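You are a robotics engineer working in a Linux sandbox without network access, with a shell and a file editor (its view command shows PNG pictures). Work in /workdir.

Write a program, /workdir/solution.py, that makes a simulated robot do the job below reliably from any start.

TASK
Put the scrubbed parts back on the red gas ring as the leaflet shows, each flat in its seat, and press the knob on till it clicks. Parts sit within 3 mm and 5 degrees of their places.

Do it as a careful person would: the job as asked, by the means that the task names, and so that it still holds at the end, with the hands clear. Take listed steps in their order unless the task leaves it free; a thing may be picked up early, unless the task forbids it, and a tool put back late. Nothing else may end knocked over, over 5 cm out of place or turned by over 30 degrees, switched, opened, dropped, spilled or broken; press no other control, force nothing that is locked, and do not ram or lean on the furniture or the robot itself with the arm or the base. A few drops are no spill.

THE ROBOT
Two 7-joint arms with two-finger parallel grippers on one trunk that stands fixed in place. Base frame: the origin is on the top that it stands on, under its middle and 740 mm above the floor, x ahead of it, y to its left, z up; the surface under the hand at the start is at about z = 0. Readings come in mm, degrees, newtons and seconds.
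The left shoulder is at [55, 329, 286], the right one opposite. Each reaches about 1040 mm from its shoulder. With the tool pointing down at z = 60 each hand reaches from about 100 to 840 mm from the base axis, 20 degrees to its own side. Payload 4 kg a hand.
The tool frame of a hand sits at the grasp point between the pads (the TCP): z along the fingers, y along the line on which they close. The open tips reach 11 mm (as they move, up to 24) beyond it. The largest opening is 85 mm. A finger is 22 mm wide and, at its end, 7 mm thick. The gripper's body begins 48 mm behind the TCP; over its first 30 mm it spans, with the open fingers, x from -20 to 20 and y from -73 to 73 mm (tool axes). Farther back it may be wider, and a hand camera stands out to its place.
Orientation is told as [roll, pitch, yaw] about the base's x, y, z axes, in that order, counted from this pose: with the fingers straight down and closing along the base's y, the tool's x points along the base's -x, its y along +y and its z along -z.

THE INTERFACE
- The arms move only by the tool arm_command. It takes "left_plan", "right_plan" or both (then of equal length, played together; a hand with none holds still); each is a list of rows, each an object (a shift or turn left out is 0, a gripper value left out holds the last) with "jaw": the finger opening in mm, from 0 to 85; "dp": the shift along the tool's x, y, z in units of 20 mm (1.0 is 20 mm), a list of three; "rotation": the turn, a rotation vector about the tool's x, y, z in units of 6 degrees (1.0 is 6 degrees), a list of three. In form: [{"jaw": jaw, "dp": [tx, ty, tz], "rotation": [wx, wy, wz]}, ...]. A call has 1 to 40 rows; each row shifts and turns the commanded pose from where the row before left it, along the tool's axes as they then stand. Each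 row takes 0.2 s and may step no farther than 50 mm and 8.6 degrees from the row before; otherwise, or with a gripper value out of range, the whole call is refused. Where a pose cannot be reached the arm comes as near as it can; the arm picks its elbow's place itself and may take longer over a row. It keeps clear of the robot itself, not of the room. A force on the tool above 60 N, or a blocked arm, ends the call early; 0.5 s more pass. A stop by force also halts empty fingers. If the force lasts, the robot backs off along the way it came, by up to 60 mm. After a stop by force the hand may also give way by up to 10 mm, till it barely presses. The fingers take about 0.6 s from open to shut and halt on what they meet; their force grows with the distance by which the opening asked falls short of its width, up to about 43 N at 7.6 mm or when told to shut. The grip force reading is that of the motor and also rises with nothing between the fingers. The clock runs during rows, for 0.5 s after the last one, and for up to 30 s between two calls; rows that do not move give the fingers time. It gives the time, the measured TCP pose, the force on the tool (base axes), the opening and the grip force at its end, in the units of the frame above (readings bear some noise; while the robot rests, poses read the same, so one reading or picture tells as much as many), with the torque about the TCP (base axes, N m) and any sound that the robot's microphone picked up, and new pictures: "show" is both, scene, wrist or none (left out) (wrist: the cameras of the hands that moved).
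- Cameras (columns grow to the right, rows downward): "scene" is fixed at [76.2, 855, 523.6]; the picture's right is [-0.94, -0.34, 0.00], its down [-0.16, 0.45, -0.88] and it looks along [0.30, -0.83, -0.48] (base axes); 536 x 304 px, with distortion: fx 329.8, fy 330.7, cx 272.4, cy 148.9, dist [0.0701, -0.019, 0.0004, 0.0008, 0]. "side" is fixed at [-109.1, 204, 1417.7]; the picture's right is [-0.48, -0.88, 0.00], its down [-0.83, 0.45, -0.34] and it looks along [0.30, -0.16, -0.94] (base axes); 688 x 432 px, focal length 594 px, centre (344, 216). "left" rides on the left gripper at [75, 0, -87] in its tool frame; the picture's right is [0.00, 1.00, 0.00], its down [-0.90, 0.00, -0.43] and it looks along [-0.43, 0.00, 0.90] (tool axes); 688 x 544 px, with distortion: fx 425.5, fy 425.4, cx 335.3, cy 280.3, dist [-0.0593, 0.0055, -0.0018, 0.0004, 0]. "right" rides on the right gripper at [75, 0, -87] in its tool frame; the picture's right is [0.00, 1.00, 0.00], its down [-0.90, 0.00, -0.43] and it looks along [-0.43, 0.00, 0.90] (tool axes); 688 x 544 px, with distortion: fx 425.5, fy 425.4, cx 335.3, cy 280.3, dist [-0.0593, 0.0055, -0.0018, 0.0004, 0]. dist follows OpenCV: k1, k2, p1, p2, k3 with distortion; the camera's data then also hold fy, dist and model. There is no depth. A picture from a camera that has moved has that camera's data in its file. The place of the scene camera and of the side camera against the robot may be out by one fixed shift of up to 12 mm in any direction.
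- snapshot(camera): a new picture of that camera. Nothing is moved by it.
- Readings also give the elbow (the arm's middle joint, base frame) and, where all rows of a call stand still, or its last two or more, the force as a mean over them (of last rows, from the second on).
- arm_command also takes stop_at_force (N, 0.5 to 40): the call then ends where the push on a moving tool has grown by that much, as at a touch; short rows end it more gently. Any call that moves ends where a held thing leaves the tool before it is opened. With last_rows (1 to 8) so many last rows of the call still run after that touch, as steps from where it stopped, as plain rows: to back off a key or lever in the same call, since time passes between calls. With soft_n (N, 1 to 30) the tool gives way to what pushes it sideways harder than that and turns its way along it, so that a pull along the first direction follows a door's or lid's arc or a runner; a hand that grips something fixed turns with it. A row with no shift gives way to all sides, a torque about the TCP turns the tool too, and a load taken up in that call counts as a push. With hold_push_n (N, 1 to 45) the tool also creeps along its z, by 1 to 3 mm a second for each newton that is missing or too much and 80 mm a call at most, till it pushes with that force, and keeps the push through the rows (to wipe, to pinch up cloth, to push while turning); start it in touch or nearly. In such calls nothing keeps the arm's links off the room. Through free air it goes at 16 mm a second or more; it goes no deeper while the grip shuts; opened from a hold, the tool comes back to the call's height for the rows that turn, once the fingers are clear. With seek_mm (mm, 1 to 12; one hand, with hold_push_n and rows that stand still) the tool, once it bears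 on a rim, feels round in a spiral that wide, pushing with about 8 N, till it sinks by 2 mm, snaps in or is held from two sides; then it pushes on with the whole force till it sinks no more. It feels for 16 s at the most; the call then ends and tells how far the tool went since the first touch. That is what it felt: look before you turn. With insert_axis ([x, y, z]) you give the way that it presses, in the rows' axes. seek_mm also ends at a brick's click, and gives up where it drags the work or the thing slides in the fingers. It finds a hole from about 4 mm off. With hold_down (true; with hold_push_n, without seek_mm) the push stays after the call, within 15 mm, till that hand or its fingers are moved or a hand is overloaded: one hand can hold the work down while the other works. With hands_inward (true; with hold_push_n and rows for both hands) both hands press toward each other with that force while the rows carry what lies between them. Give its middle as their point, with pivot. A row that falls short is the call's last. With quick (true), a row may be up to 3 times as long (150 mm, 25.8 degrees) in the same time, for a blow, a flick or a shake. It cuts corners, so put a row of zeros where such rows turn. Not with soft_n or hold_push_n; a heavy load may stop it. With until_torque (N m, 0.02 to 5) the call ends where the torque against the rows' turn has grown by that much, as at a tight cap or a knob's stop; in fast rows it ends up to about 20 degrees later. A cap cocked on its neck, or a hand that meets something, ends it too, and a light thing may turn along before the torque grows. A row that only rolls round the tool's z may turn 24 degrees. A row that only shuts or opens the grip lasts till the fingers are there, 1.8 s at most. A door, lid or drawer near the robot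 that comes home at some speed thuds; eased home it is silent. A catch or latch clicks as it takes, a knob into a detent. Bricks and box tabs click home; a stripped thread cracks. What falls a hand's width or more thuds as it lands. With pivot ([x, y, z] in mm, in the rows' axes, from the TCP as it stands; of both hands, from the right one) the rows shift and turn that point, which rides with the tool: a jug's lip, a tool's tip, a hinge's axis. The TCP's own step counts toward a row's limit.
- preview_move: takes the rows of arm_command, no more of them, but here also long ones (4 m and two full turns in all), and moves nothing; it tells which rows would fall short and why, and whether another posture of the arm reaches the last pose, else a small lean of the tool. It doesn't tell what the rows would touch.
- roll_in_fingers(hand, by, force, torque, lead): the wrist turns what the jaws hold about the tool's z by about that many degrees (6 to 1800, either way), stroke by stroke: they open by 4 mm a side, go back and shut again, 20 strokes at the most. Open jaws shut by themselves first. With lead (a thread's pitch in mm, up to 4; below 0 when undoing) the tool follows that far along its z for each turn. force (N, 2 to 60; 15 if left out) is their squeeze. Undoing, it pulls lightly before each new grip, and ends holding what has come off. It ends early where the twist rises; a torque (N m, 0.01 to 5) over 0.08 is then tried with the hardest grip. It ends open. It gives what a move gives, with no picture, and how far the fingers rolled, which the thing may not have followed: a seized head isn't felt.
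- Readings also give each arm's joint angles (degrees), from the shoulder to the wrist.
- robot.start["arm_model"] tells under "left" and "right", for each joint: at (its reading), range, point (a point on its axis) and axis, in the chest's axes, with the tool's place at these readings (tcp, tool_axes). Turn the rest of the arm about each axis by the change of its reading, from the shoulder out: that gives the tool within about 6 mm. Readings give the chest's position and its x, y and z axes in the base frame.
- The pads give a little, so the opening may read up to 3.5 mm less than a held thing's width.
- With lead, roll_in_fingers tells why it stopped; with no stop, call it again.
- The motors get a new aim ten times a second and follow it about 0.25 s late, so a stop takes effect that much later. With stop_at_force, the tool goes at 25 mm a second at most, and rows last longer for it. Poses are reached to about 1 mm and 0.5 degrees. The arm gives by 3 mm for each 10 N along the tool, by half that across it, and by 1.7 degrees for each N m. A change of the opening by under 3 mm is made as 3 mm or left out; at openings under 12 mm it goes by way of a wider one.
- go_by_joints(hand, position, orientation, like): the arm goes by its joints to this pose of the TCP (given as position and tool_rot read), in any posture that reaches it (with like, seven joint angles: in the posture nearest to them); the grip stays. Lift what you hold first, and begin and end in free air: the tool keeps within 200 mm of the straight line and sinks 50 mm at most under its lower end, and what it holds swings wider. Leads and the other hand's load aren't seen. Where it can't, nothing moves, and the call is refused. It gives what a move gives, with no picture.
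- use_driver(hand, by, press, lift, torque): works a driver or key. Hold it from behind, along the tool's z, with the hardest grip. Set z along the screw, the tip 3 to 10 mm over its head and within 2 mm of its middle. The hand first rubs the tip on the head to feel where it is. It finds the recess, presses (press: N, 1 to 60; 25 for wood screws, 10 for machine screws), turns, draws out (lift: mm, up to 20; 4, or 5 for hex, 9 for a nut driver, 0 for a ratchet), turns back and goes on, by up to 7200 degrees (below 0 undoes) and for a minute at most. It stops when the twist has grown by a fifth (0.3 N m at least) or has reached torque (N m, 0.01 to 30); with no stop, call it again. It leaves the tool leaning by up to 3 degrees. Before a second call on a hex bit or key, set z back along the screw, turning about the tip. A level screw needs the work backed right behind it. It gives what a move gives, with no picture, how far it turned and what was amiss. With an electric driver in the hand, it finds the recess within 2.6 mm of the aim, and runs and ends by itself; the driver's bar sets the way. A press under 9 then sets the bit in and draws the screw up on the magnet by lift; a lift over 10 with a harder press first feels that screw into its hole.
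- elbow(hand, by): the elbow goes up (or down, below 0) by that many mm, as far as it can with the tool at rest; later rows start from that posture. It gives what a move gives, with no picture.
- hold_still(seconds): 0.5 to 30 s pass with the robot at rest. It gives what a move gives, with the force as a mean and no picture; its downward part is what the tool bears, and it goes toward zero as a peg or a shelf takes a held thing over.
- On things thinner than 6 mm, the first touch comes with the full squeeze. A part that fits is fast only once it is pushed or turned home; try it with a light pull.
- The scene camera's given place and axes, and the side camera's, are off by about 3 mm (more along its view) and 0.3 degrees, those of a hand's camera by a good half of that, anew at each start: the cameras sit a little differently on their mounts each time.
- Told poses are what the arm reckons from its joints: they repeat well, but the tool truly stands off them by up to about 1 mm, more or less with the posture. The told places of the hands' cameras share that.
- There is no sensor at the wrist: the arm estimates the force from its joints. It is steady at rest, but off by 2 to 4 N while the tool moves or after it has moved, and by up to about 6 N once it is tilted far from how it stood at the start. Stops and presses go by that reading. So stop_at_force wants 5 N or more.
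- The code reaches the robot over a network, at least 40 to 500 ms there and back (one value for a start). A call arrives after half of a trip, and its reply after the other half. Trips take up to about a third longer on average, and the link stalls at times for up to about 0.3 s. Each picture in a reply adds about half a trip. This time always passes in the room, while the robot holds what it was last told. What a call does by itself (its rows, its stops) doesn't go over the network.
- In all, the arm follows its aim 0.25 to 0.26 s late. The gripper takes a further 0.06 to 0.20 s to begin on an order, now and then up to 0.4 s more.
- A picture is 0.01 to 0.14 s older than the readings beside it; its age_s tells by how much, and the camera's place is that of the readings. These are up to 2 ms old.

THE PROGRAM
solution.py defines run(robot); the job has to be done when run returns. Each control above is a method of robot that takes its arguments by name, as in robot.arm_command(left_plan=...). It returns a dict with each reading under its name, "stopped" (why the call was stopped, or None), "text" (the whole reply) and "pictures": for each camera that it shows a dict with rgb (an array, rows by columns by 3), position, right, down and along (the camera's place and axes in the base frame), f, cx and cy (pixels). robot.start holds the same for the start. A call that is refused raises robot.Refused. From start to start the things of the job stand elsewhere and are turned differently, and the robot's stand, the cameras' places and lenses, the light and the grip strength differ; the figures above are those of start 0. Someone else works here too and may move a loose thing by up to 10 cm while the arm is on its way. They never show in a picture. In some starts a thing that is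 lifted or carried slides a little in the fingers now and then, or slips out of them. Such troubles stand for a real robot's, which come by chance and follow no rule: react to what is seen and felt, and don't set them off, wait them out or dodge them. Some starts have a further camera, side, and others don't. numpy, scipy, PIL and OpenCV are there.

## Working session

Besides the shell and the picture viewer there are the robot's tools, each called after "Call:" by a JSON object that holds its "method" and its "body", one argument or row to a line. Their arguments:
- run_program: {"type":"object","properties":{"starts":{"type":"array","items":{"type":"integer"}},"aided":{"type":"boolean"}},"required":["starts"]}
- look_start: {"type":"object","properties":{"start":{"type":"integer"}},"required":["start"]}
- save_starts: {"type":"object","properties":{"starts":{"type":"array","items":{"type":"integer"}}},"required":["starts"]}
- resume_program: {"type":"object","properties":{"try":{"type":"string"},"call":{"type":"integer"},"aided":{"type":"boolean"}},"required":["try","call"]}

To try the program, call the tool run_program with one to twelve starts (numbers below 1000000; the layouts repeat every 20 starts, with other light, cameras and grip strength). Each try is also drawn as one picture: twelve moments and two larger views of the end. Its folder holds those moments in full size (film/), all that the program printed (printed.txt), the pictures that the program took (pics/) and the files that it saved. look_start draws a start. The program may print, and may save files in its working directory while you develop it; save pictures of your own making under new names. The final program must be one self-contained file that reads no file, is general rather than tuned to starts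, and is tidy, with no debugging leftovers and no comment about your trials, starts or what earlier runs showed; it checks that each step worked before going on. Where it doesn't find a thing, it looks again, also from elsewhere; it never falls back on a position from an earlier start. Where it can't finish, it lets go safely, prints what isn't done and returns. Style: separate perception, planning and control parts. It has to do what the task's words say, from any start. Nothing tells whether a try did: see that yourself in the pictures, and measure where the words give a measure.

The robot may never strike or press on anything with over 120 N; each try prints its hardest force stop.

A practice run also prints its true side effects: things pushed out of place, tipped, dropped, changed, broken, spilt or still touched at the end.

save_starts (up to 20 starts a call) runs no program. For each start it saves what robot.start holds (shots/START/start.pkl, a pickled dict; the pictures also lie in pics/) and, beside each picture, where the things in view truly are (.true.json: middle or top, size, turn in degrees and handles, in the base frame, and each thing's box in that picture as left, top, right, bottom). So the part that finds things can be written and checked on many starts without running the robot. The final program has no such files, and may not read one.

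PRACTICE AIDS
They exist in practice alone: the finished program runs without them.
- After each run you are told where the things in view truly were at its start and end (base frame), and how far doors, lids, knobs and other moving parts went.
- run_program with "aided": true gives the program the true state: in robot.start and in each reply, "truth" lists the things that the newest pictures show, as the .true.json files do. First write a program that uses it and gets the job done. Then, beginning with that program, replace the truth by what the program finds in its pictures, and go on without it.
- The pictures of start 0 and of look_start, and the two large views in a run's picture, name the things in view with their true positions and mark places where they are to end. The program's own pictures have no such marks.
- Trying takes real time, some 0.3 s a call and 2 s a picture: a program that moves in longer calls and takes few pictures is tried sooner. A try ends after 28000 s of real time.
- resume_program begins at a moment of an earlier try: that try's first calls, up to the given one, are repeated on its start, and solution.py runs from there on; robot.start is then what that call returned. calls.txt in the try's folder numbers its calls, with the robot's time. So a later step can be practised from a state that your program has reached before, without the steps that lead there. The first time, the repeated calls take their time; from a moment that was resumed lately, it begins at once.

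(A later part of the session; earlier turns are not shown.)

```bash
cd /workdir; sed -n 1054,1530p solution.py
```

```text
# ----------------------------------------------------------------------------------------------
# Control: one arm with its gripper and camera
# ----------------------------------------------------------------------------------------------

TRAVEL_HEIGHT = 210.0
TOUCH, BUMP = 7.0, 11.0  # forces that end a feeling move and an approach


class Setback(Exception):
    """A step didn't work out and needs another go."""


def rows_between(start, goal, stride):
    spin, shift = turn_between(start, goal), goal[:3, 3] - start[:3, 3]
    count = max(1, int(np.ceil(max(np.linalg.norm(shift) / stride, np.linalg.norm(spin) / min(8, stride / 2)))))
    return [{"dp": (shift / count @ start[:3, :3] @ turn(spin * i / count) / 20).tolist(),
             "rotation": (spin / count / 6).tolist()} for i in range(count)]


def at_height(tool, height):
    return shifted(tool, UP * (height - tool[2, 3]))


def raised(tool, height):
    """At least this high, as far as the shelf on the wall leaves room for the wrist."""
    ceiling = 250 + max(0, 420 - backed(tool, WRIST_TO_TCP)[0, 3])
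    return at_height(tool, max(tool[2, 3], min(height, ceiling)))


def backed(tool, distance):
    return shifted(tool, -distance * tool[:3, 2])


class Hand:
    def __init__(self, robot, name):
        self.robot, self.name = robot, name
        self.side = 1 if name == "left" else -1
        self.shoulder = np.array(robot.start["chest position"]) + robot.start["arm_model"][name]["point"][1]
        self.mount = np.eye(4)
        self.reply = robot.start
        self.heard = ""
        self.cramped = False  # it has fallen short of a goal

    def reading(self, what):
        return self.reply[f"{self.name}_{what}"]

    @property
    def tool(self):
        return pose(self.reading("position"), tool_axes(*self.reading("tool_rot")))

    @property
    def opening(self):
        return self.reading("opening")

    @property
    def is_wound(self):
        """The arm has drifted towards a posture in which its joints meet their stops."""
        first, second, third = self.reading("joint angles")[:3]
        return self.cramped or second < 0 or max(abs(first), abs(third)) > 75

    def is_at(self, goal, slack):
        return np.linalg.norm(self.tool[:3, 3] - goal[:3, 3]) < slack and np.linalg.norm(turn_between(self.tool, goal)) < slack

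    def move(self, *goals, stride=40.0, jaw=None, rest=0, **options):
        """Straight from goal to goal, at stride mm a row; False unless it got there. The jaw is set after the first leg."""
        legs = [rows_between(start, goal, stride) for start, goal in zip((self.tool, *goals), goals)]
        rows = [row for leg in legs for row in leg] + [{"dp": [0, 0, 0]} for _ in range(rest)]
        if jaw is not None:
            rows[len(legs[0]) if len(legs) > 1 else 0]["jaw"] = float(jaw)
        for first in range(0, len(rows), 40):
            self.reply = self.robot.arm_command(**{f"{self.name}_plan": rows[first:first + 40]}, **options)
            self.heard += str(self.reply.get("heard") or "")
            if self.reply["stopped"]:
                return False
        arrived = not goals or self.is_at(goals[-1], 7)
        self.cramped |= not arrived
        return arrived

    def go(self, *goals, **options):
        """A move that nothing should stop."""
        if not self.move(*goals, **options):
            raise Setback(self.reply["stopped"] or f"the {self.name} arm fell short")

    def feel(self, *goals, stride=4.0):
        """A slow move that ends at a touch."""
        if not self.move(*goals, stride=stride, stop_at_force=TOUCH) and not self.reply["stopped"]:
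            raise Setback(f"the {self.name} arm fell short")

    def set_jaw(self, opening):
        self.move(rest=3, jaw=opening)

    def look(self, *goals, **options):
        """Move, come to rest and take a picture."""
        self.go(*goals, rest=1, show="wrist", **options)
        return View(self.reply["pictures"][self.name], self.tool, self.opening, self.mount)

    def way_to(self, goal, height=TRAVEL_HEIGHT):
        """Up, across and down; a wide turn goes round the way that the wrist allows."""
        start, end = raised(self.tool, height), raised(goal, height)
        first, last = (wrap(self.side * tool_yaw(tool) - 90) + 90 for tool in (start, end))
        halfway = pose((start[:3, 3] + end[:3, 3]) / 2, tool_axes(0, 0, self.side * (first + last) / 2))
        return [start, *([halfway] if abs(last - first) > 150 else []), end, goal]

    def post(self, y, yaw=80):
        """A pose in free air on this hand's side."""
        return pose((350, self.side * y, 240), tool_axes(0, 0, self.side * yaw))

    def park(self):
        if not self.move(*self.way_to(self.post(500))):
            self.unwind()
            self.move(self.post(500))

    def unwind(self):
        """Take up the posture in which the arm can turn through all the work."""
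        position = self.post(380)[:3, 3]
        self.move(*self.way_to(pose(position, self.tool[:3, :3]), 260), stride=20)
        try:
            self.reply = self.robot.go_by_joints(hand=self.name, position=position.tolist(), orientation=[0, 0, 70 * self.side],
                                                 like=[-15, 12, -10, 115, 0, 55, 110])
        except self.robot.Refused as refusal:
            print(f"The {self.name} arm keeps its posture: {refusal}")
        self.cramped = False

# ----------------------------------------------------------------------------------------------
# Control: the job
# ----------------------------------------------------------------------------------------------

MOST_STEPS = 150
MOST_REPEATS = 8
# Views: offset ahead, height of the camera, pitch, yaw
OVER_TRAY = ((50, 350, 10, 75), (-45, 350, 10, 105))
ROUND_RING = ((0, 360, 10, 0), (0, 290, -10, -15), (0, 260, 15, 30), (0, 270, -10, 55), (0, 350, 10, 100))
NUDGES = ((0, 0), (0, 0), (0.9, 0), (-0.9, 0), (0, 0.9), (0, -0.9))
SITES = [(x, y) for x in (240, 450) for y in (-480, -240, 0, 240, 480)]


class Stuck(Exception):
    """The job can't go on."""


class Job:
    def __init__(self, robot):
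        self.hands = [Hand(robot, "right"), Hand(robot, "left")]
        self.scene = Scene()
        self.busy = self.hands[0]  # the hand that has the middle of the table
        self.holding = None        # the plan of the part that is in a hand
        self.handled = None        # the part that was handled last
        self.failures = []         # grips that didn't work out
        self.prepared = False
        self.checked = True        # nothing has happened that calls for a look at the seats

    def do(self):
        setbacks = Counter()
        for _ in range(MOST_STEPS):
            try:
                if not self.step():
                    return
            except Setback as setback:
                print(f"Setback: {setback}")
                setbacks[self.handled, str(setback)] += 1
                if max(setbacks.values()) > MOST_REPEATS:
                    break
        raise Stuck("there were too many setbacks")

    def step(self):
        """Do what is needed next; False once all is done."""
        scene = self.scene
        to_do = [kind for kind in LEAFLET_ORDER if kind not in scene.seated]
        in_the_way = [kind for kind in LEAFLET_ORDER[LEAFLET_ORDER.index(to_do[0]) + 1:]
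                      if kind is not KNOB and scene.is_on_ring(kind)] if to_do else []
        if not self.prepared:
            self.prepare()
        elif self.holding:
            self.set_down()
        elif self.handled in scene.missing():
            self.search(self.handled)
        elif not self.checked:
            self.inspect()
        elif not to_do:
            return False
        elif in_the_way:
            self.put_aside(in_the_way[-1])
        elif to_do[0] in scene.missing():
            self.search(to_do[0])
        else:
            self.install(to_do[0])
        return True

    def finish(self):
        """Let go, clear the hands and tell what isn't done."""
        undone = [kind.name for kind in LEAFLET_ORDER if kind not in self.scene.seated]
        print("Not done: " + ", ".join(undone) if undone else "All parts are seated and the knob has clicked on.")
        for _ in range(4):
            try:
                if self.holding:
                    self.set_down()
            except Setback as setback:
                print(f"Setback: {setback}")
        self.busy.park()

    def call_on(self, hand):
        """Give the middle of the table to this hand, with its arm fit to work there."""
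        if self.busy is not hand:
            self.busy.park()
        self.busy = hand
        if hand.is_wound:
            hand.unwind()

    # Looking

    def view_from(self, hand, tool):
        self.call_on(hand)
        hand.move(*hand.way_to(tool), jaw=85)
        return hand.look()

    def views_of(self, hand, centre, viewpoints):
        return [self.view_from(hand, viewpoint(centre + (ahead, 0, 0), height - centre[2], pitch, hand.side * yaw))
                for ahead, height, pitch, yaw in viewpoints]

    def views_round(self, hand, centre):
        return [self.view_from(hand, tool) for tool in viewpoints_round(hand, centre, 330 - centre[2], self.scene.ring)]

    def prepare(self):
        for hand in self.hands[::-1]:
            hand.unwind()
        self.find_ring()
        for hand in self.hands:
            self.calibrate(hand)
            self.survey(hand)
        self.prepared = True

    def find_ring(self):
        for x, y, turned in ((350, 50, 24), (400, -80, 48), (400, 180, 48)):
            views = self.views_of(self.hands[0], np.array([x, y, PLATE]), [(0, 370, 10, 0)])
            if self.scene.find_ring(views[0], (x, y), range(-turned, turned + 1, 4)):
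                return
        raise Stuck("the gas ring wasn't found")

    def calibrate(self, hand):
        views = self.views_of(hand, apply(self.scene.ring, (-14, 0, PLATE)), ROUND_RING)
        mount, ring, count = calibrate(views, self.scene.ring)
        if count < 3:
            hand.park()
            raise Setback("the gas ring isn't where it was")
        hand.mount, self.scene.ring = mount, upright(*ring[:2, 3], 0, yaw_of(ring))

    def survey(self, hand):
        """Find the tray on this hand's side and the parts in it."""
        centre = self.scene.ring[:3, 3] + (-15, hand.side * 320, 0)
        views = self.views_of(hand, centre, OVER_TRAY)
        self.scene.find_tray(views, centre)
        self.scene.find_upright(self.scene.missing(), views, centre, 210)

    def search(self, kind):
        """Look for a part where it was last seen, then all over the table; a doubtful find gets a second look."""
        scene = self.scene
        last = scene.last_seen.get(kind, scene.ring[:3, 3])[:2]
        for site in [last, *sorted(SITES, key=lambda site: np.linalg.norm(site - last))]:
            fit = self.look_for(kind, *site, reaches=(60, 130) if site is last else (130,))
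            if fit and kind not in scene.loose:
                self.look_for(kind, *apply(fit.place, UP * kind.height / 2)[:2], reaches=(30,))
            if kind in scene.loose:
                return
        raise Stuck(f"the {kind.name} wasn't found")

    def look_for(self, kind, x, y, reaches):
        """Look for a part in widening rounds about one place, and note what else has been moved there."""
        scene = self.scene
        centre = np.array([x, y, scene.floor_at((x, y, 0))])
        views = self.views_round(self.hands[int(y > scene.ring[1, 3])], centre)
        close = [other for other, place in scene.loose.items() if np.linalg.norm(place[:2, 3] - (x, y)) < 140]
        scene.find_upright([other for other in close if not scene.see_part(other, views)], views, centre, 180)
        fits = [scene.find_fallen(kind, views, centre, reach) for reach in reaches if kind not in scene.loose]
        return max(filter(None, fits), key=lambda fit: fit.merit, default=None)

    def inspect(self):
        views = self.views_round(self.busy, apply(self.scene.ring, (-25, 0, PLATE + 30)))
        if self.scene.see_ring(views).score < LIKELY:
            self.find_ring()
        else:
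            self.scene.check_seats(views)
            self.checked = True

    def confirm(self, kind, view):
        """See that the part is still where it was, else look for it close by."""
        last = self.scene.loose[kind]
        if not self.scene.see_part(kind, [view]):
            self.scene.forget(kind, last)
            if tilt_of(last) < 2:
                self.scene.find_upright([kind], [view], last[:3, 3], 120)
        if kind not in self.scene.loose or np.linalg.norm(step_between(last, self.scene.loose[kind])[:3]) > 4:
            raise Setback(f"the {kind.name} isn't where it was")

    def measure_hold(self, plan, view):
        """Note how the part now lies in the fingers; False if it isn't seen there."""
        fit = self.scene.see_held(plan.kind, plan.grip, view, plan.part)
        plan.in_doubt = fit.score < LIKELY
        if not plan.in_doubt:
            plan.hold = inverse(plan.hand.tool) @ fit.place
        return not plan.in_doubt

    def sight(self, plan, *way, **options):
        """Go on, then measure the held part and the gas ring in one picture. Gives the gas ring's pose."""
        view = plan.hand.look(*way, **options)
        if not (self.has_hold(plan) and self.measure_hold(plan, view)):
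            raise Setback(f"the {plan.kind.name} isn't in the fingers as it should be")
        if best_goal(plan, self.scene, [(0, plan.goal)], AWKWARD)[0] is None:
            raise Setback(f"the {plan.kind.name} can't be seated as it is held")
        ring = self.scene.see_ring([view], [(plan.kind.shape, plan.part)])
        if ring.score < LIKELY:
            raise Setback("the gas ring isn't where it was")
        return ring.place

    # Handling

    def install(self, kind):
        scene = self.scene
        plan = plan_pick(kind, scene, self.hands, self.failures, to_seat=True)
        if plan is None:
            return self.put_aside(kind)
        self.pick(plan)
        self.lift(plan)
        plan.hand.heard = ""
        self.lower(plan, self.sight(plan, *self.way_over(plan), stride=plan.grip.pace))
        self.release(plan)
        if kind is KNOB and kind in scene.loose:
            self.press_knob(plan.hand)
        if kind not in scene.seated:
            raise Setback(f"the {kind.name} doesn't sit right")
        self.checked = kind is not KNOB

    def put_aside(self, kind):
        """Take a part in any way and stand it upright in a free place."""
        plan = plan_pick(kind, self.scene, self.hands, self.failures, to_seat=False)
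        if plan is None:
            raise Stuck(f"the {kind.name} can't be gripped")
        self.pick(plan)
        if plan.by_underside:
            self.hand_over(plan)
        self.set_down()

    def has_hold(self, plan):
        return -3 < plan.hand.opening - plan.grip.width < 2.5

    def close_on(self, plan, tool):
        """Feel the last way in to a grip and shut the fingers; back out if that fails."""
        hand = plan.hand
        out = backed(tool, (tool[:3, 3] - hand.tool[:3, 3]) @ tool[:3, 2] - 4)
        hand.feel(out, tool)
        if hand.is_at(tool, 3):
            hand.set_jaw(0)
            if self.has_hold(plan):
                return
            hand.set_jaw(plan.opening)
        hand.move(backed(out, 20), stride=10)
        self.failures.append((hand, tool))
        raise Setback(f"the fingers got no hold of the {plan.kind.name}")

    def pick(self, plan):
        kind, hand, scene = plan.kind, plan.hand, self.scene
        self.call_on(hand)
        self.handled, scene.loose[kind] = kind, scene.place_of(kind)
        scene.seated.pop(kind, None)
        scene.clicked &= kind is not KNOB
        tool = scene.loose[kind] @ plan.take
        top = scene.obstacles(None, tool[:3, 3], 130)[:, 2].max(initial=80)
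        self.confirm(kind, hand.look(*hand.way_to(backed(tool, (tool[2, 3] - top - 50) / tool[2, 2])), jaw=plan.opening))
        self.confirm(kind, hand.look(backed(scene.loose[kind] @ plan.take, (plan.depth + 12) / abs(plan.take[2, 2])), stride=25))
        place = scene.loose[kind]
        scene.forget(kind, place)
        self.checked = False
        self.close_on(plan, place @ plan.take)
        self.holding = plan

    def lift(self, plan):
        """Raise a part straight up, clear of all round it, and see how it hangs."""
        hand = plan.hand
        self.measure_hold(plan, hand.look(raised(hand.tool, safe_height(plan, self.scene, hand.tool)), stride=plan.grip.pace))

    def way_over(self, plan):
        """The way that carries a part to above its goal."""
        hover = plan.tool_over(self.scene.ring, UP * (plan.kind.entry + 30))
        return plan.hand.way_to(hover, safe_height(plan, self.scene, hover))[:-1]

    def lower(self, plan, ring):
        """Ease a part into its seat; lift it and try again, a little aside, while it lands on a rim."""
        kind, hand = plan.kind, plan.hand
        aim = self.scene.play_of(kind.host) / 2
        for x, y in NUDGES:
            approach = [plan.tool_over(ring, aim + UP * (kind.entry + gap)) for gap in (12, 3)]
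            ring = self.sight(plan, *approach, stride=5, stop_at_force=BUMP)
            hand.feel(*(plan.tool_over(ring, aim + (x, y, height)) for height in (kind.entry + 1.5, -1.5)), stride=2)
            if kind is KNOB and plan.part[2, 3] > PLATE + 6:
                hand.move(rest=5, hold_push_n=10, seek_mm=2.5)
            ring = self.sight(plan)
            if (misfit(kind, inverse(ring) @ plan.part) < (1.7, 6 if kind is KNOB else 2.3, 2.5)).all():
                return
            hand.go(shifted(hand.tool, UP * (kind.entry + 4)), stride=4)
        raise Setback(f"the {kind.name} won't go into its seat")

    def press_knob(self, hand):
        """Press the knob home with the shut fingertips, since a grip on it would slide."""
        scene, place = self.scene, self.scene.loose[KNOB]
        if (misfit(KNOB, inverse(scene.ring) @ place) > 6).any():
            raise Setback("the knob isn't on its spindle")
        touch = backed(pose(apply(place, UP * KNOB.height), tool_axes(0, 0, tool_yaw(hand.tool))), fingertip(0))
        hand.set_jaw(0)
        hand.go(backed(touch, 8), stride=10)
        for force in (30, 38):
            if not scene.clicked:
                hand.move(backed(touch, -20), stride=2, stop_at_force=force)
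                scene.clicked = "snap" in hand.heard or "click" in hand.heard
        hand.go(backed(touch, 10), stride=5)
        scene.check_part(KNOB, place, [hand.look(backed(touch, 40), jaw=85)])

    def release(self, plan):
        """Let go, rise and see how the part was left."""
        hand, place = plan.hand, plan.part
        self.scene.forget(plan.kind, place)
        hand.set_jaw(plan.grip.width + 4)
        self.holding = None
        clear = shifted(hand.tool, UP * (plan.depth + 8))
        hand.go(clear, stride=5)
        self.scene.check_part(plan.kind, place, [hand.look(shifted(clear, UP * 30), jaw=85)])

    def set_down(self):
        """Stand the held part in a free place, if it is still in the fingers."""
        plan, hand = self.holding, self.holding.hand
        hand.move(rest=2)
        if hand.opening < 2:
            self.scene.forget(plan.kind, plan.part)
            self.holding = None
            return
        self.lift(plan)
        self.call_on(hand)
        goal, _ = best_goal(plan, self.scene, free_places(plan, self.scene))
        if goal is not None:
            plan.goal = goal
            if self.measure_hold(plan, hand.look(*self.way_over(plan), stride=plan.grip.pace)):
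                level = plan.tool_over(self.scene.ring, 0)
                hand.go(at_height(level, plan.hang(level) + 40), stride=0.6 * plan.grip.pace)
        hand.feel(at_height(hand.tool, 0))
        self.release(plan)

    def hand_over(self, first):
        """Give a part that is held by its underside to the other hand, which takes it by its top."""
        giver, taker = first.hand, self.hands[first.hand is self.hands[0]]
        if not self.measure_hold(first, giver.look(*giver.way_to(giver.post(250, 45), 240), stride=first.grip.pace)):
            raise Setback(f"the {first.kind.name} isn't in the fingers as it should be")
        if taker.is_wound:
            taker.unwind()
        offer, take, second = plan_handover(first, taker)
        try:
            giver.go(offer, stride=20)
            taker.go(taker.post(300), backed(take, 110), backed(take, second.depth + 15), stride=20, jaw=second.opening)
            self.close_on(second, take)
        except Setback:
            taker.move(backed(taker.tool, 60), taker.post(500))
            giver.move(giver.post(250, 45), stride=20)
            raise
        giver.set_jaw(first.opening)
        self.holding, self.busy = second, taker
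        giver.move(backed(offer, first.depth + 15), stride=5)
        giver.move(backed(offer, 110), giver.post(500))
        taker.go(taker.post(200), stride=20)


def run(robot):
    job = Job(robot)
    try:
        job.do()
    except (Stuck, robot.Refused) as reason:
        print(f"Stopped: {reason}")
    finally:
        job.finish()
```

Call:
{"method": "run_program", "body": {
  "starts": [130,131,132,133,134,135,136,137,138,139],
  "aided": false
}}

```text
start 130: the program ran to its end; ended at 394 s after 160 calls; force stops 0; side effects: none; picture: runs/022_start130/film.png
truly, at the start (base frame, mm): gas ring middle [368.0, 117.0, 40.0], turned -89.0 degrees; drip dish middle [444.0, 385.0, 11.0], turned -90.0 degrees; burner base middle [266.0, 360.0, 22.0], turned -90.0 degrees; large crown middle [230.0, -141.0, 13.0], turned -83.0 degrees; cover ring middle [245.0, -265.0, 9.0], turned -83.0 degrees; small crown middle [491.0, 508.0, 17.0], turned -90.0 degrees; burner cap middle [426.0, 508.0, 9.0], turned -90.0 degrees; pan support middle [414.0, -183.0, 42.0], turned -83.0 degrees; pot trivet middle [281.0, 478.0, 12.0], turned -90.0 degrees; control knob middle [369.0, 508.0, 14.0], turned -90.0 degrees; burner tray middle [366.0, 420.0, 9.0], turned -90.0 degrees; gas ring leaflet middle [649.0, 86.0, 133.0], turned -90.0 degrees; trivet tray middle [342.0, -192.0, 7.0], turned -83.0 degrees
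truly, at the end (base frame, mm): gas ring middle [368.0, 117.0, 40.0], turned -89.0 degrees; drip dish middle [383.0, 117.0, 69.0], turned -90.0 degrees; burner base middle [383.0, 117.0, 84.0], turned -89.0 degrees; large crown middle [383.0, 118.0, 94.0], turned -89.0 degrees; cover ring middle [383.0, 118.0, 104.0], turned -88.0 degrees; small crown middle [383.0, 117.0, 105.0], turned -90.0 degrees; burner cap middle [383.0, 117.0, 118.0], turned -89.0 degrees; pan support middle [383.0, 118.0, 100.0], turned -89.0 degrees; pot trivet middle [382.0, 118.0, 140.0], turned -89.0 degrees; control knob middle [252.0, 116.0, 72.0], turned -90.0 degrees; orange cloth middle [363.0, -470.0, 26.0], its own corners [[437.0, -507.0, 3.0], [354.0, -423.0, 3.0], [266.0, -415.0, 3.0], [362.0, -594.0, 3.0]], 28% lying open; burner tray middle [366.0, 420.0, 9.0], turned -90.0 degrees; soap box middle [230.0, -640.0, 17.0], turned -86.0 degrees; steel wool box middle [140.0, -640.0, 20.0], turned -93.0 degrees; trivet tray middle [342.0, -192.0, 7.0], turned -83.0 degrees; polish tin middle [50.0, -650.0, 16.0], turned -90.0 degrees
truly, parts that move: brown carton left top flap turns from 90 (shut) to 0 (open) degrees: 0 at the start, 0 to 0 on the way, 0 at the end
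All parts are seated and the knob has clicked on.

start 131: the program ran to its end; ended at 423 s after 162 calls; force stops 0; side effects: none; picture: runs/022_start131/film.png
truly, at the start (base frame, mm): gas ring middle [354.0, 13.0, 40.0], turned -87.0 degrees; drip dish middle [424.0, 300.0, 11.0], turned -87.0 degrees; burner base middle [248.0, 265.0, 22.0], turned -87.0 degrees; large crown middle [235.0, -264.0, 13.0], turned -81.0 degrees; cover ring middle [254.0, -388.0, 9.0], turned -81.0 degrees; small crown middle [464.0, 425.0, 17.0], turned -87.0 degrees; burner cap middle [399.0, 421.0, 9.0], turned -87.0 degrees; pan support middle [419.0, -301.0, 42.0], turned -81.0 degrees; pot trivet middle [256.0, 384.0, 12.0], turned -87.0 degrees; control knob middle [342.0, 418.0, 14.0], turned -87.0 degrees; burner tray middle [344.0, 330.0, 9.0], turned -87.0 degrees; gas ring leaflet middle [649.0, -14.0, 133.0], turned -90.0 degrees
truly, at the end (base frame, mm): gas ring middle [354.0, 13.0, 40.0], turned -87.0 degrees; drip dish middle [368.0, 14.0, 69.0], turned -87.0 degrees; burner base middle [368.0, 14.0, 84.0], turned -87.0 degrees; large crown middle [368.0, 14.0, 94.0], turned -85.0 degrees; cover ring middle [369.0, 14.0, 104.0], turned -87.0 degrees; small crown middle [369.0, 14.0, 105.0], turned -87.0 degrees; burner cap middle [369.0, 14.0, 118.0], turned -86.0 degrees; pan support middle [369.0, 14.0, 100.0], turned -87.0 degrees; pot trivet middle [369.0, 13.0, 140.0], turned -86.0 degrees; control knob middle [239.0, 7.0, 72.0], turned -86.0 degrees; orange cloth middle [363.0, -570.0, 26.0], its own corners [[437.0, -607.0, 3.0], [354.0, -523.0, 3.0], [266.0, -515.0, 3.0], [362.0, -694.0, 3.0]], 28% lying open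; burner tray middle [344.0, 330.0, 9.0], turned -87.0 degrees; trivet tray middle [348.0, -312.0, 7.0], turned -81.0 degrees; soap box middle [230.0, -740.0, 17.0], turned -86.0 degrees; steel wool box middle [140.0, -740.0, 20.0], turned -93.0 degrees; polish tin middle [50.0, -750.0, 16.0], turned -90.0 degrees
All parts are seated and the knob has clicked on.

start 132: the program ran to its end; ended at 450 s after 183 calls; force stops 0; side effects: none; picture: runs/022_start132/film.png
truly, at the start (base frame, mm): gas ring middle [325.0, 68.0, 40.0], turned -93.0 degrees; drip dish middle [377.0, 337.0, 11.0], turned -91.0 degrees; burner base middle [199.0, 314.0, 22.0], turned -91.0 degrees; large crown middle [203.0, -215.0, 13.0], turned -81.0 degrees; cover ring middle [222.0, -339.0, 9.0], turned -81.0 degrees; small crown middle [426.0, 460.0, 17.0], turned -91.0 degrees; burner cap middle [361.0, 460.0, 9.0], turned -91.0 degrees; pan support middle [388.0, -253.0, 42.0], turned -81.0 degrees; pot trivet middle [215.0, 432.0, 12.0], turned -91.0 degrees; control knob middle [304.0, 461.0, 14.0], turned -91.0 degrees; gas ring leaflet middle [599.0, 36.0, 133.0], turned -90.0 degrees; burner tray middle [300.0, 373.0, 9.0], turned -91.0 degrees; trivet tray middle [317.0, -264.0, 7.0], turned -81.0 degrees
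truly, at the end (base frame, mm): gas ring middle [325.0, 68.0, 40.0], turned -93.0 degrees; drip dish middle [340.0, 66.0, 69.0], turned -93.0 degrees; burner base middle [339.0, 67.0, 84.0], turned -92.0 degrees; large crown middle [340.0, 68.0, 94.0], turned -90.0 degrees; cover ring middle [340.0, 67.0, 104.0], turned -94.0 degrees; small crown middle [340.0, 67.0, 105.0], turned -93.0 degrees; burner cap middle [340.0, 67.0, 118.0], turned -93.0 degrees; pan support middle [339.0, 67.0, 100.0], turned -93.0 degrees; pot trivet middle [340.0, 67.0, 140.0], turned -93.0 degrees; control knob middle [209.0, 73.0, 72.0], turned -93.0 degrees; orange cloth middle [313.0, -520.0, 26.0], its own corners [[387.0, -557.0, 3.0], [304.0, -473.0, 3.0], [216.0, -465.0, 3.0], [312.0, -644.0, 3.0]], 28% lying open; burner tray middle [300.0, 373.0, 9.0], turned -91.0 degrees; trivet tray middle [317.0, -264.0, 7.0], turned -81.0 degrees; soap box middle [180.0, -690.0, 17.0], turned -86.0 degrees; steel wool box middle [90.0, -690.0, 20.0], turned -93.0 degrees
All parts are seated and the knob has clicked on.

start 133: the program ran to its end; ended at 419 s after 180 calls; force stops 0; side effects: none; picture: runs/022_start133/film.png
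truly, at the start (base frame, mm): gas ring middle [360.0, 50.0, 40.0], turned -90.0 degrees; drip dish middle [442.0, 330.0, 11.0], turned -88.0 degrees; burner base middle [264.0, 300.0, 22.0], turned -88.0 degrees; large crown middle [244.0, -224.0, 13.0], turned -77.0 degrees; cover ring middle [273.0, -346.0, 9.0], turned -77.0 degrees; small crown middle [485.0, 454.0, 17.0], turned -88.0 degrees; burner cap middle [420.0, 453.0, 9.0], turned -88.0 degrees; pan support middle [431.0, -247.0, 42.0], turned -77.0 degrees; pot trivet middle [276.0, 418.0, 12.0], turned -88.0 degrees; control knob middle [363.0, 451.0, 14.0], turned -88.0 degrees; gas ring leaflet middle [649.0, 36.0, 133.0], turned -90.0 degrees; burner tray middle [363.0, 363.0, 9.0], turned -88.0 degrees; trivet tray middle [361.0, -264.0, 7.0], turned -77.0 degrees
truly, at the end (base frame, mm): gas ring middle [360.0, 50.0, 40.0], turned -90.0 degrees; drip dish middle [374.0, 49.0, 69.0], turned -90.0 degrees; burner base middle [373.0, 51.0, 84.0], turned -90.0 degrees; large crown middle [374.0, 51.0, 94.0], turned -91.0 degrees; cover ring middle [374.0, 51.0, 104.0], turned -91.0 degrees; small crown middle [374.0, 50.0, 105.0], turned -90.0 degrees; burner cap middle [374.0, 50.0, 118.0], turned -90.0 degrees; pan support middle [374.0, 50.0, 100.0], turned -90.0 degrees; pot trivet middle [375.0, 50.0, 140.0], turned -90.0 degrees; control knob middle [244.0, 50.0, 72.0], turned -83.0 degrees; orange cloth middle [363.0, -520.0, 26.0], its own corners [[437.0, -557.0, 3.0], [354.0, -473.0, 3.0], [266.0, -465.0, 3.0], [362.0, -644.0, 3.0]], 28% lying open; burner tray middle [363.0, 363.0, 9.0], turned -88.0 degrees; soap box middle [230.0, -690.0, 17.0], turned -86.0 degrees; trivet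 tray middle [361.0, -264.0, 7.0], turned -77.0 degrees; steel wool box middle [140.0, -690.0, 20.0], turned -93.0 degrees; polish tin middle [50.0, -700.0, 16.0], turned -90.0 degrees
Setback: stopped in row 3 (left hand): the held thing left the tool; the commanded pose is now the measured one
All parts are seated and the knob has clicked on.

start 134: the program ran to its end; ended at 445 s after 186 calls; force stops 0; side effects: none; picture: runs/022_start134/film.png
truly, at the start (base frame, mm): gas ring middle [366.0, 18.0, 40.0], turned -92.0 degrees; drip dish middle [419.0, 285.0, 11.0], turned -97.0 degrees; burner base middle [239.0, 283.0, 22.0], turned -97.0 degrees; large crown middle [243.0, -260.0, 13.0], turned -80.0 degrees; cover ring middle [265.0, -383.0, 9.0], turned -80.0 degrees; small crown middle [481.0, 401.0, 17.0], turned -97.0 degrees; burner cap middle [416.0, 410.0, 9.0], turned -97.0 degrees; pan support middle [429.0, -293.0, 42.0], turned -80.0 degrees; pot trivet middle [269.0, 398.0, 12.0], turned -97.0 degrees; control knob middle [360.0, 417.0, 14.0], turned -97.0 degrees; gas ring leaflet middle [649.0, -14.0, 133.0], turned -90.0 degrees; burner tray middle [346.0, 330.0, 9.0], turned -97.0 degrees; trivet tray middle [358.0, -306.0, 7.0], turned -80.0 degrees
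truly, at the end (base frame, mm): gas ring middle [366.0, 18.0, 40.0], turned -92.0 degrees; drip dish middle [379.0, 18.0, 69.0], turned -92.0 degrees; burner base middle [380.0, 18.0, 84.0], turned -92.0 degrees; large crown middle [380.0, 18.0, 94.0], turned -89.0 degrees; cover ring middle [381.0, 19.0, 104.0], turned -92.0 degrees; small crown middle [380.0, 18.0, 105.0], turned -92.0 degrees; burner cap middle [380.0, 18.0, 118.0], turned -93.0 degrees; pan support middle [380.0, 19.0, 100.0], turned -92.0 degrees; pot trivet middle [380.0, 18.0, 140.0], turned -92.0 degrees; control knob middle [250.0, 22.0, 72.0], turned -92.0 degrees; orange cloth middle [363.0, -570.0, 26.0], its own corners [[437.0, -607.0, 3.0], [354.0, -523.0, 3.0], [266.0, -515.0, 3.0], [362.0, -694.0, 3.0]], 28% lying open; burner tray middle [346.0, 330.0, 9.0], turned -97.0 degrees; trivet tray middle [358.0, -306.0, 7.0], turned -80.0 degrees; soap box middle [230.0, -740.0, 17.0], turned -86.0 degrees; steel wool box middle [140.0, -740.0, 20.0], turned -93.0 degrees
Setback: the burner cap isn't where it was
Setback: the burner cap isn't where it was
Setback: stopped in row 6 (left hand): the held thing left the tool; the commanded pose is now the measured one
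All parts are seated and the knob has clicked on.

start 135: the program ran to its end; ended at 476 s after 180 calls; force stops 0; side effects: none; picture: runs/022_start135/film.png
truly, at the start (base frame, mm): gas ring middle [384.0, 19.0, 40.0], turned -89.0 degrees; drip dish middle [437.0, 268.0, 11.0], turned -89.0 degrees; burner base middle [260.0, 240.0, 22.0], turned -89.0 degrees; large crown middle [266.0, -268.0, 13.0], turned -76.0 degrees; cover ring middle [296.0, -389.0, 9.0], turned -76.0 degrees; small crown middle [482.0, 391.0, 17.0], turned -89.0 degrees; burner cap middle [417.0, 390.0, 9.0], turned -89.0 degrees; pan support middle [454.0, -288.0, 42.0], turned -76.0 degrees; pot trivet middle [273.0, 358.0, 12.0], turned -89.0 degrees; control knob middle [360.0, 390.0, 14.0], turned -89.0 degrees; gas ring leaflet middle [649.0, -14.0, 133.0], turned -90.0 degrees; burner tray middle [359.0, 302.0, 9.0], turned -89.0 degrees; trivet tray middle [384.0, -305.0, 7.0], turned -76.0 degrees
truly, at the end (base frame, mm): gas ring middle [384.0, 19.0, 40.0], turned -89.0 degrees; drip dish middle [398.0, 18.0, 69.0], turned -90.0 degrees; burner base middle [398.0, 18.0, 84.0], turned -90.0 degrees; large crown middle [398.0, 19.0, 94.0], turned -88.0 degrees; cover ring middle [398.0, 19.0, 104.0], turned -88.0 degrees; small crown middle [399.0, 18.0, 105.0], turned -89.0 degrees; burner cap middle [398.0, 19.0, 118.0], turned -82.0 degrees; pan support middle [398.0, 20.0, 100.0], turned -89.0 degrees; pot trivet middle [399.0, 19.0, 140.0], turned -89.0 degrees; control knob middle [268.0, 18.0, 72.0], turned -89.0 degrees; orange cloth middle [363.0, -570.0, 26.0], its own corners [[437.0, -607.0, 3.0], [354.0, -523.0, 3.0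], [266.0, -515.0, 3.0], [362.0, -694.0, 3.0]], 28% lying open; trivet tray middle [384.0, -305.0, 7.0], turned -76.0 degrees; burner tray middle [359.0, 302.0, 9.0], turned -89.0 degrees; soap box middle [230.0, -740.0, 17.0], turned -86.0 degrees; steel wool box middle [140.0, -740.0, 20.0], turned -93.0 degrees
Setback: stopped in row 4 (left hand): the held thing left the tool; the commanded pose is now the measured one
All parts are seated and the knob has clicked on.

start 136: the program ran to its end; ended at 413 s after 166 calls; force stops 0; side effects: none; picture: runs/022_start136/film.png
truly, at the start (base frame, mm): gas ring middle [349.0, 13.0, 40.0], turned -92.0 degrees; drip dish middle [425.0, 295.0, 11.0], turned -98.0 degrees; burner base middle [245.0, 294.0, 22.0], turned -98.0 degrees; large crown middle [233.0, -250.0, 13.0], turned -84.0 degrees; cover ring middle [247.0, -374.0, 9.0], turned -84.0 degrees; small crown middle [488.0, 411.0, 17.0], turned -98.0 degrees; burner cap middle [424.0, 419.0, 9.0], turned -98.0 degrees; pan support middle [417.0, -294.0, 42.0], turned -84.0 degrees; pot trivet middle [276.0, 409.0, 12.0], turned -98.0 degrees; control knob middle [368.0, 427.0, 14.0], turned -98.0 degrees; burner tray middle [353.0, 340.0, 9.0], turned -98.0 degrees; gas ring leaflet middle [649.0, -14.0, 133.0], turned -90.0 degrees; trivet tray middle [345.0, -302.0, 7.0], turned -84.0 degrees
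truly, at the end (base frame, mm): gas ring middle [349.0, 13.0, 40.0], turned -92.0 degrees; drip dish middle [363.0, 13.0, 69.0], turned -93.0 degrees; burner base middle [363.0, 13.0, 84.0], turned -92.0 degrees; large crown middle [363.0, 13.0, 94.0], turned -87.0 degrees; cover ring middle [364.0, 13.0, 104.0], turned -92.0 degrees; small crown middle [364.0, 13.0, 105.0], turned -92.0 degrees; burner cap middle [363.0, 13.0, 118.0], turned -91.0 degrees; pan support middle [363.0, 13.0, 100.0], turned -92.0 degrees; pot trivet middle [363.0, 13.0, 140.0], turned -91.0 degrees; control knob middle [233.0, 17.0, 72.0], turned -92.0 degrees; orange cloth middle [363.0, -570.0, 26.0], its own corners [[437.0, -607.0, 3.0], [354.0, -523.0, 3.0], [266.0, -515.0, 3.0], [362.0, -694.0, 3.0]], 28% lying open; burner tray middle [353.0, 340.0, 9.0], turned -98.0 degrees; trivet tray middle [345.0, -302.0, 7.0], turned -84.0 degrees; soap box middle [230.0, -740.0, 17.0], turned -86.0 degrees; steel wool box middle [140.0, -740.0, 20.0], turned -93.0 degrees
All parts are seated and the knob has clicked on.

start 137: the program ran to its end; ended at 584 s after 243 calls; force stops 0; side effects: none; picture: runs/022_start137/film.png
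truly, at the start (base frame, mm): gas ring middle [310.0, 50.0, 40.0], turned -90.0 degrees; drip dish middle [398.0, 325.0, 11.0], turned -90.0 degrees; burner base middle [220.0, 300.0, 22.0], turned -90.0 degrees; large crown middle [209.0, -209.0, 13.0], turned -82.0 degrees; cover ring middle [225.0, -333.0, 9.0], turned -82.0 degrees; small crown middle [445.0, 448.0, 17.0], turned -90.0 degrees; burner cap middle [380.0, 448.0, 9.0], turned -90.0 degrees; pan support middle [393.0, -249.0, 42.0], turned -82.0 degrees; pot trivet middle [235.0, 418.0, 12.0], turned -90.0 degrees; control knob middle [323.0, 448.0, 14.0], turned -90.0 degrees; gas ring leaflet middle [599.0, 36.0, 133.0], turned -90.0 degrees; burner tray middle [320.0, 360.0, 9.0], turned -90.0 degrees; door lever middle [722.0, 862.0, 281.0], turned to -0.0 degrees (shut 0.0, open 40.0)
truly, at the end (base frame, mm): gas ring middle [310.0, 50.0, 40.0], turned -90.0 degrees; drip dish middle [324.0, 50.0, 69.0], turned -88.0 degrees; burner base middle [324.0, 51.0, 84.0], turned -89.0 degrees; large crown middle [325.0, 52.0, 94.0], turned -87.0 degrees; cover ring middle [324.0, 51.0, 104.0], turned -2.0 degrees; small crown middle [324.0, 50.0, 105.0], turned -92.0 degrees; burner cap middle [324.0, 50.0, 118.0], turned -90.0 degrees; pan support middle [324.0, 50.0, 100.0], turned -90.0 degrees; pot trivet middle [325.0, 50.0, 140.0], turned -1.0 degrees; control knob middle [194.0, 50.0, 72.0], turned -90.0 degrees; orange cloth middle [313.0, -520.0, 26.0], its own corners [[387.0, -557.0, 3.0], [304.0, -473.0, 3.0], [216.0, -465.0, 3.0], [312.0, -644.0, 3.0]], 28% lying open; burner tray middle [320.0, 360.0, 9.0], turned -90.0 degrees; soap box middle [180.0, -690.0, 17.0], turned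 -86.0 degrees; trivet tray middle [321.0, -259.0, 7.0], turned -82.0 degrees; steel wool box middle [90.0, -690.0, 20.0], turned -93.0 degrees
truly, parts that move: door lever turns from 0 (shut) to 40 (open) degrees: -0 at the start, -0 to -0 on the way, -0 at the end
Setback: stopped in row 4 (right hand): the held thing left the tool; the commanded pose is now the measured one
Setback: the pot trivet won't go into its seat
All parts are seated and the knob has clicked on.

start 138: the program ran to its end; ended at 409 s after 164 calls; force stops 0; side effects: none; picture: runs/022_start138/film.png
truly, at the start (base frame, mm): gas ring middle [307.0, 109.0, 40.0], turned -89.0 degrees; drip dish middle [386.0, 394.0, 11.0], turned -87.0 degrees; burner base middle [210.0, 359.0, 22.0], turned -87.0 degrees; large crown middle [218.0, -177.0, 13.0], turned -80.0 degrees; cover ring middle [241.0, -299.0, 9.0], turned -80.0 degrees; small crown middle [425.0, 520.0, 17.0], turned -87.0 degrees; burner cap middle [361.0, 516.0, 9.0], turned -87.0 degrees; pan support middle [404.0, -208.0, 42.0], turned -80.0 degrees; pot trivet middle [218.0, 477.0, 12.0], turned -87.0 degrees; control knob middle [304.0, 513.0, 14.0], turned -87.0 degrees; gas ring leaflet middle [599.0, 86.0, 133.0], turned -90.0 degrees; trivet tray middle [333.0, -221.0, 7.0], turned -80.0 degrees; burner tray middle [306.0, 425.0, 9.0], turned -87.0 degrees
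truly, at the end (base frame, mm): gas ring middle [307.0, 109.0, 40.0], turned -89.0 degrees; drip dish middle [321.0, 109.0, 69.0], turned -89.0 degrees; burner base middle [321.0, 109.0, 84.0], turned -89.0 degrees; large crown middle [321.0, 110.0, 94.0], turned -87.0 degrees; cover ring middle [321.0, 110.0, 104.0], turned -90.0 degrees; small crown middle [321.0, 109.0, 105.0], turned -90.0 degrees; burner cap middle [322.0, 109.0, 118.0], turned -90.0 degrees; pan support middle [321.0, 109.0, 100.0], turned -89.0 degrees; pot trivet middle [322.0, 110.0, 140.0], turned -89.0 degrees; control knob middle [191.0, 108.0, 72.0], turned -89.0 degrees; orange cloth middle [313.0, -470.0, 26.0], its own corners [[387.0, -507.0, 3.0], [304.0, -423.0, 3.0], [216.0, -415.0, 3.0], [312.0, -594.0, 3.0]], 28% lying open; burner tray middle [306.0, 425.0, 9.0], turned -87.0 degrees; soap box middle [180.0, -640.0, 17.0], turned -86.0 degrees; trivet tray middle [333.0, -221.0, 7.0], turned -80.0 degrees; steel wool box middle [90.0, -640.0, 20.0], turned -93.0 degrees; brown carton left top flap middle [145.0, -820.0, 8.0], turned to 0.0 degrees (shut 90.0, open 0.0)
truly, parts that move: brown carton left top flap turns from 90 (shut) to 0 (open) degrees: 0 at the start, 0 to 0 on the way, 0 at the end
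All parts are seated and the knob has clicked on.

start 139: the program ran to its end; ended at 416 s after 166 calls; force stops 0; side effects: none; picture: runs/022_start139/film.png
truly, at the start (base frame, mm): gas ring middle [360.0, 0.0, 40.0], turned -90.0 degrees; drip dish middle [427.0, 295.0, 11.0], turned -93.0 degrees; burner base middle [248.0, 279.0, 22.0], turned -93.0 degrees; large crown middle [253.0, -282.0, 13.0], turned -79.0 degrees; cover ring middle [276.0, -404.0, 9.0], turned -79.0 degrees; small crown middle [480.0, 415.0, 17.0], turned -93.0 degrees; burner cap middle [415.0, 419.0, 9.0], turned -93.0 degrees; pan support middle [439.0, -313.0, 42.0], turned -79.0 degrees; pot trivet middle [268.0, 396.0, 12.0], turned -93.0 degrees; control knob middle [358.0, 421.0, 14.0], turned -93.0 degrees; gas ring leaflet middle [649.0, -14.0, 133.0], turned -90.0 degrees; trivet tray middle [368.0, -326.0, 7.0], turned -79.0 degrees; burner tray middle [350.0, 334.0, 9.0], turned -93.0 degrees
truly, at the end (base frame, mm): gas ring middle [360.0, 0.0, 40.0], turned -90.0 degrees; drip dish middle [374.0, 0.0, 69.0], turned -89.0 degrees; burner base middle [374.0, -1.0, 84.0], turned -90.0 degrees; large crown middle [374.0, -1.0, 94.0], turned -90.0 degrees; cover ring middle [374.0, 0.0, 104.0], turned -89.0 degrees; small crown middle [374.0, 0.0, 105.0], turned -82.0 degrees; burner cap middle [375.0, -1.0, 118.0], turned -90.0 degrees; pan support middle [374.0, 1.0, 100.0], turned -90.0 degrees; pot trivet middle [375.0, 0.0, 140.0], turned -90.0 degrees; control knob middle [244.0, 0.0, 72.0], turned -84.0 degrees; orange cloth middle [363.0, -570.0, 26.0], its own corners [[437.0, -607.0, 3.0], [354.0, -523.0, 3.0], [266.0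, -515.0, 3.0], [362.0, -694.0, 3.0]], 28% lying open; burner tray middle [350.0, 334.0, 9.0], turned -93.0 degrees; trivet tray middle [368.0, -326.0, 7.0], turned -79.0 degrees; soap box middle [230.0, -740.0, 17.0], turned -86.0 degrees; steel wool box middle [140.0, -740.0, 20.0], turned -93.0 degrees
Setback: the small crown isn't where it was
All parts are seated and the knob has clicked on.
```

View /workdir/runs/022_start137/film.png

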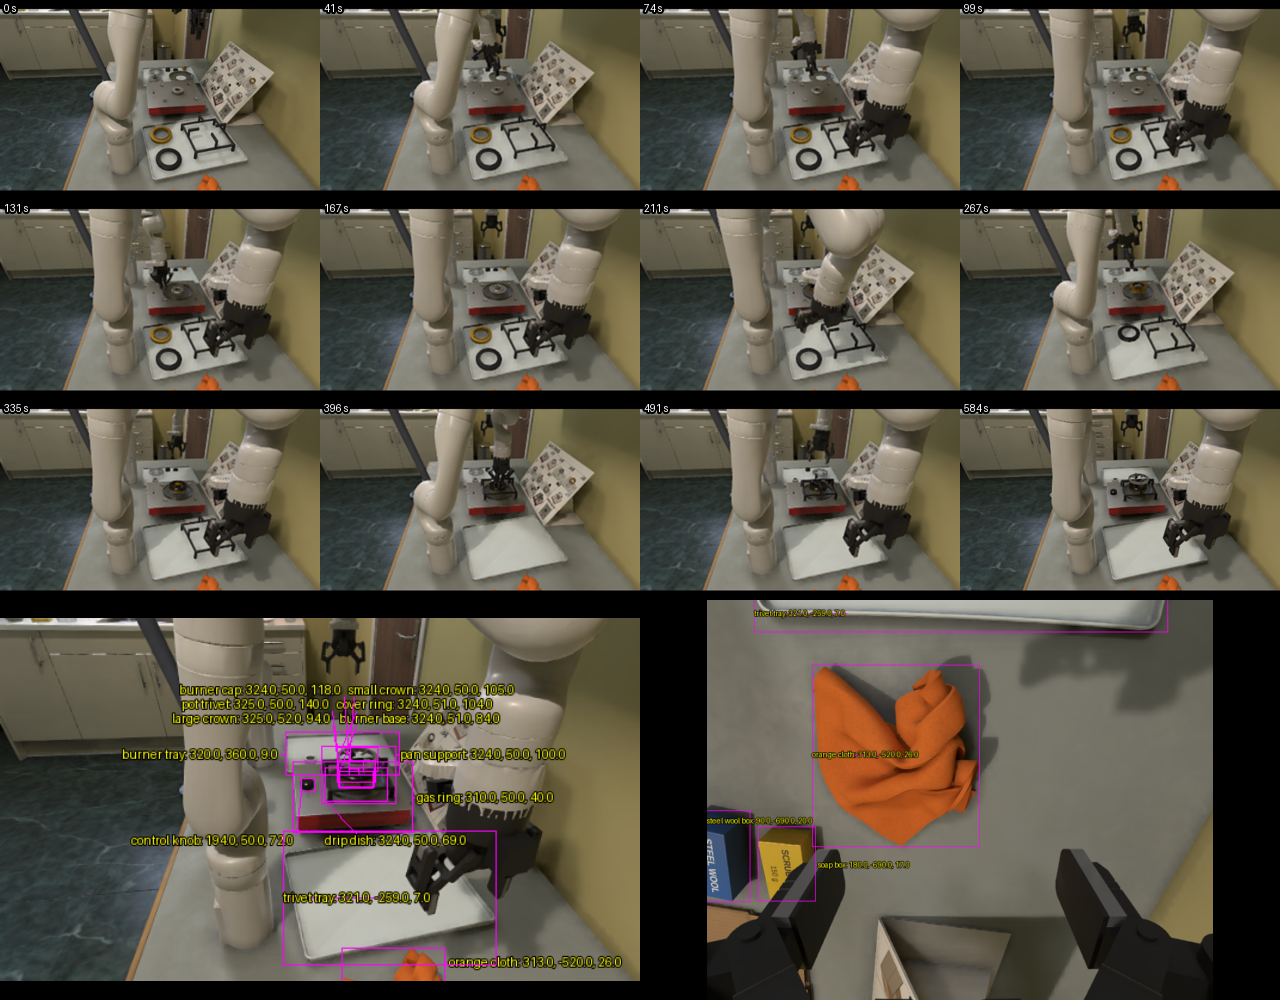

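```bash
cd /workdir/runs/022_start137; ls; ls film | head -30; cat printed.txt; grep -nE "stopped|heard|thud|snap|click" calls.txt | cut -c1-220 | head -40; head -5 calls.txt | cut -c1-250
```

```text
calls.txt
film
film.png
pics
printed.txt
solution.py
00_0s.png
01_41s.png
02_74s.png
03_99s.png
04_131s.png
05_167s.png
06_211s.png
07_267s.png
08_335s.png
09_396s.png
10_491s.png
11_584s.png
Setback: stopped in row 4 (right hand): the held thing left the tool; the commanded pose is now the measured one
Setback: the pot trivet won't go into its seat
All parts are seated and the knob has clicked on.
1 3.7 s arm_command
2 19.0 s go_by_joints
3 26.6 s arm_command
4 31.5 s go_by_joints
5 34.8 s arm_command
```

```bash
cd /workdir/runs/022_start137; ls pics/*.png | tail -6; python3 - <<'E'
import cv2,glob,numpy as np
ims=[]
for r in ('022_start137','022_start133'):
    f=sorted(glob.glob(f'/workdir/runs/{r}/pics/*.png'))[-3:]
    ims.append(np.hstack([cv2.resize(cv2.imread(x),(550,435)) for x in f]))
cv2.imwrite('/workdir/dev/m_end022.png',np.vstack(ims))
E
```

```text
pics/268_left.png
pics/271_left.png
pics/276_left.png
pics/278_left.png
pics/280_left.png
pics/283_left.png
```

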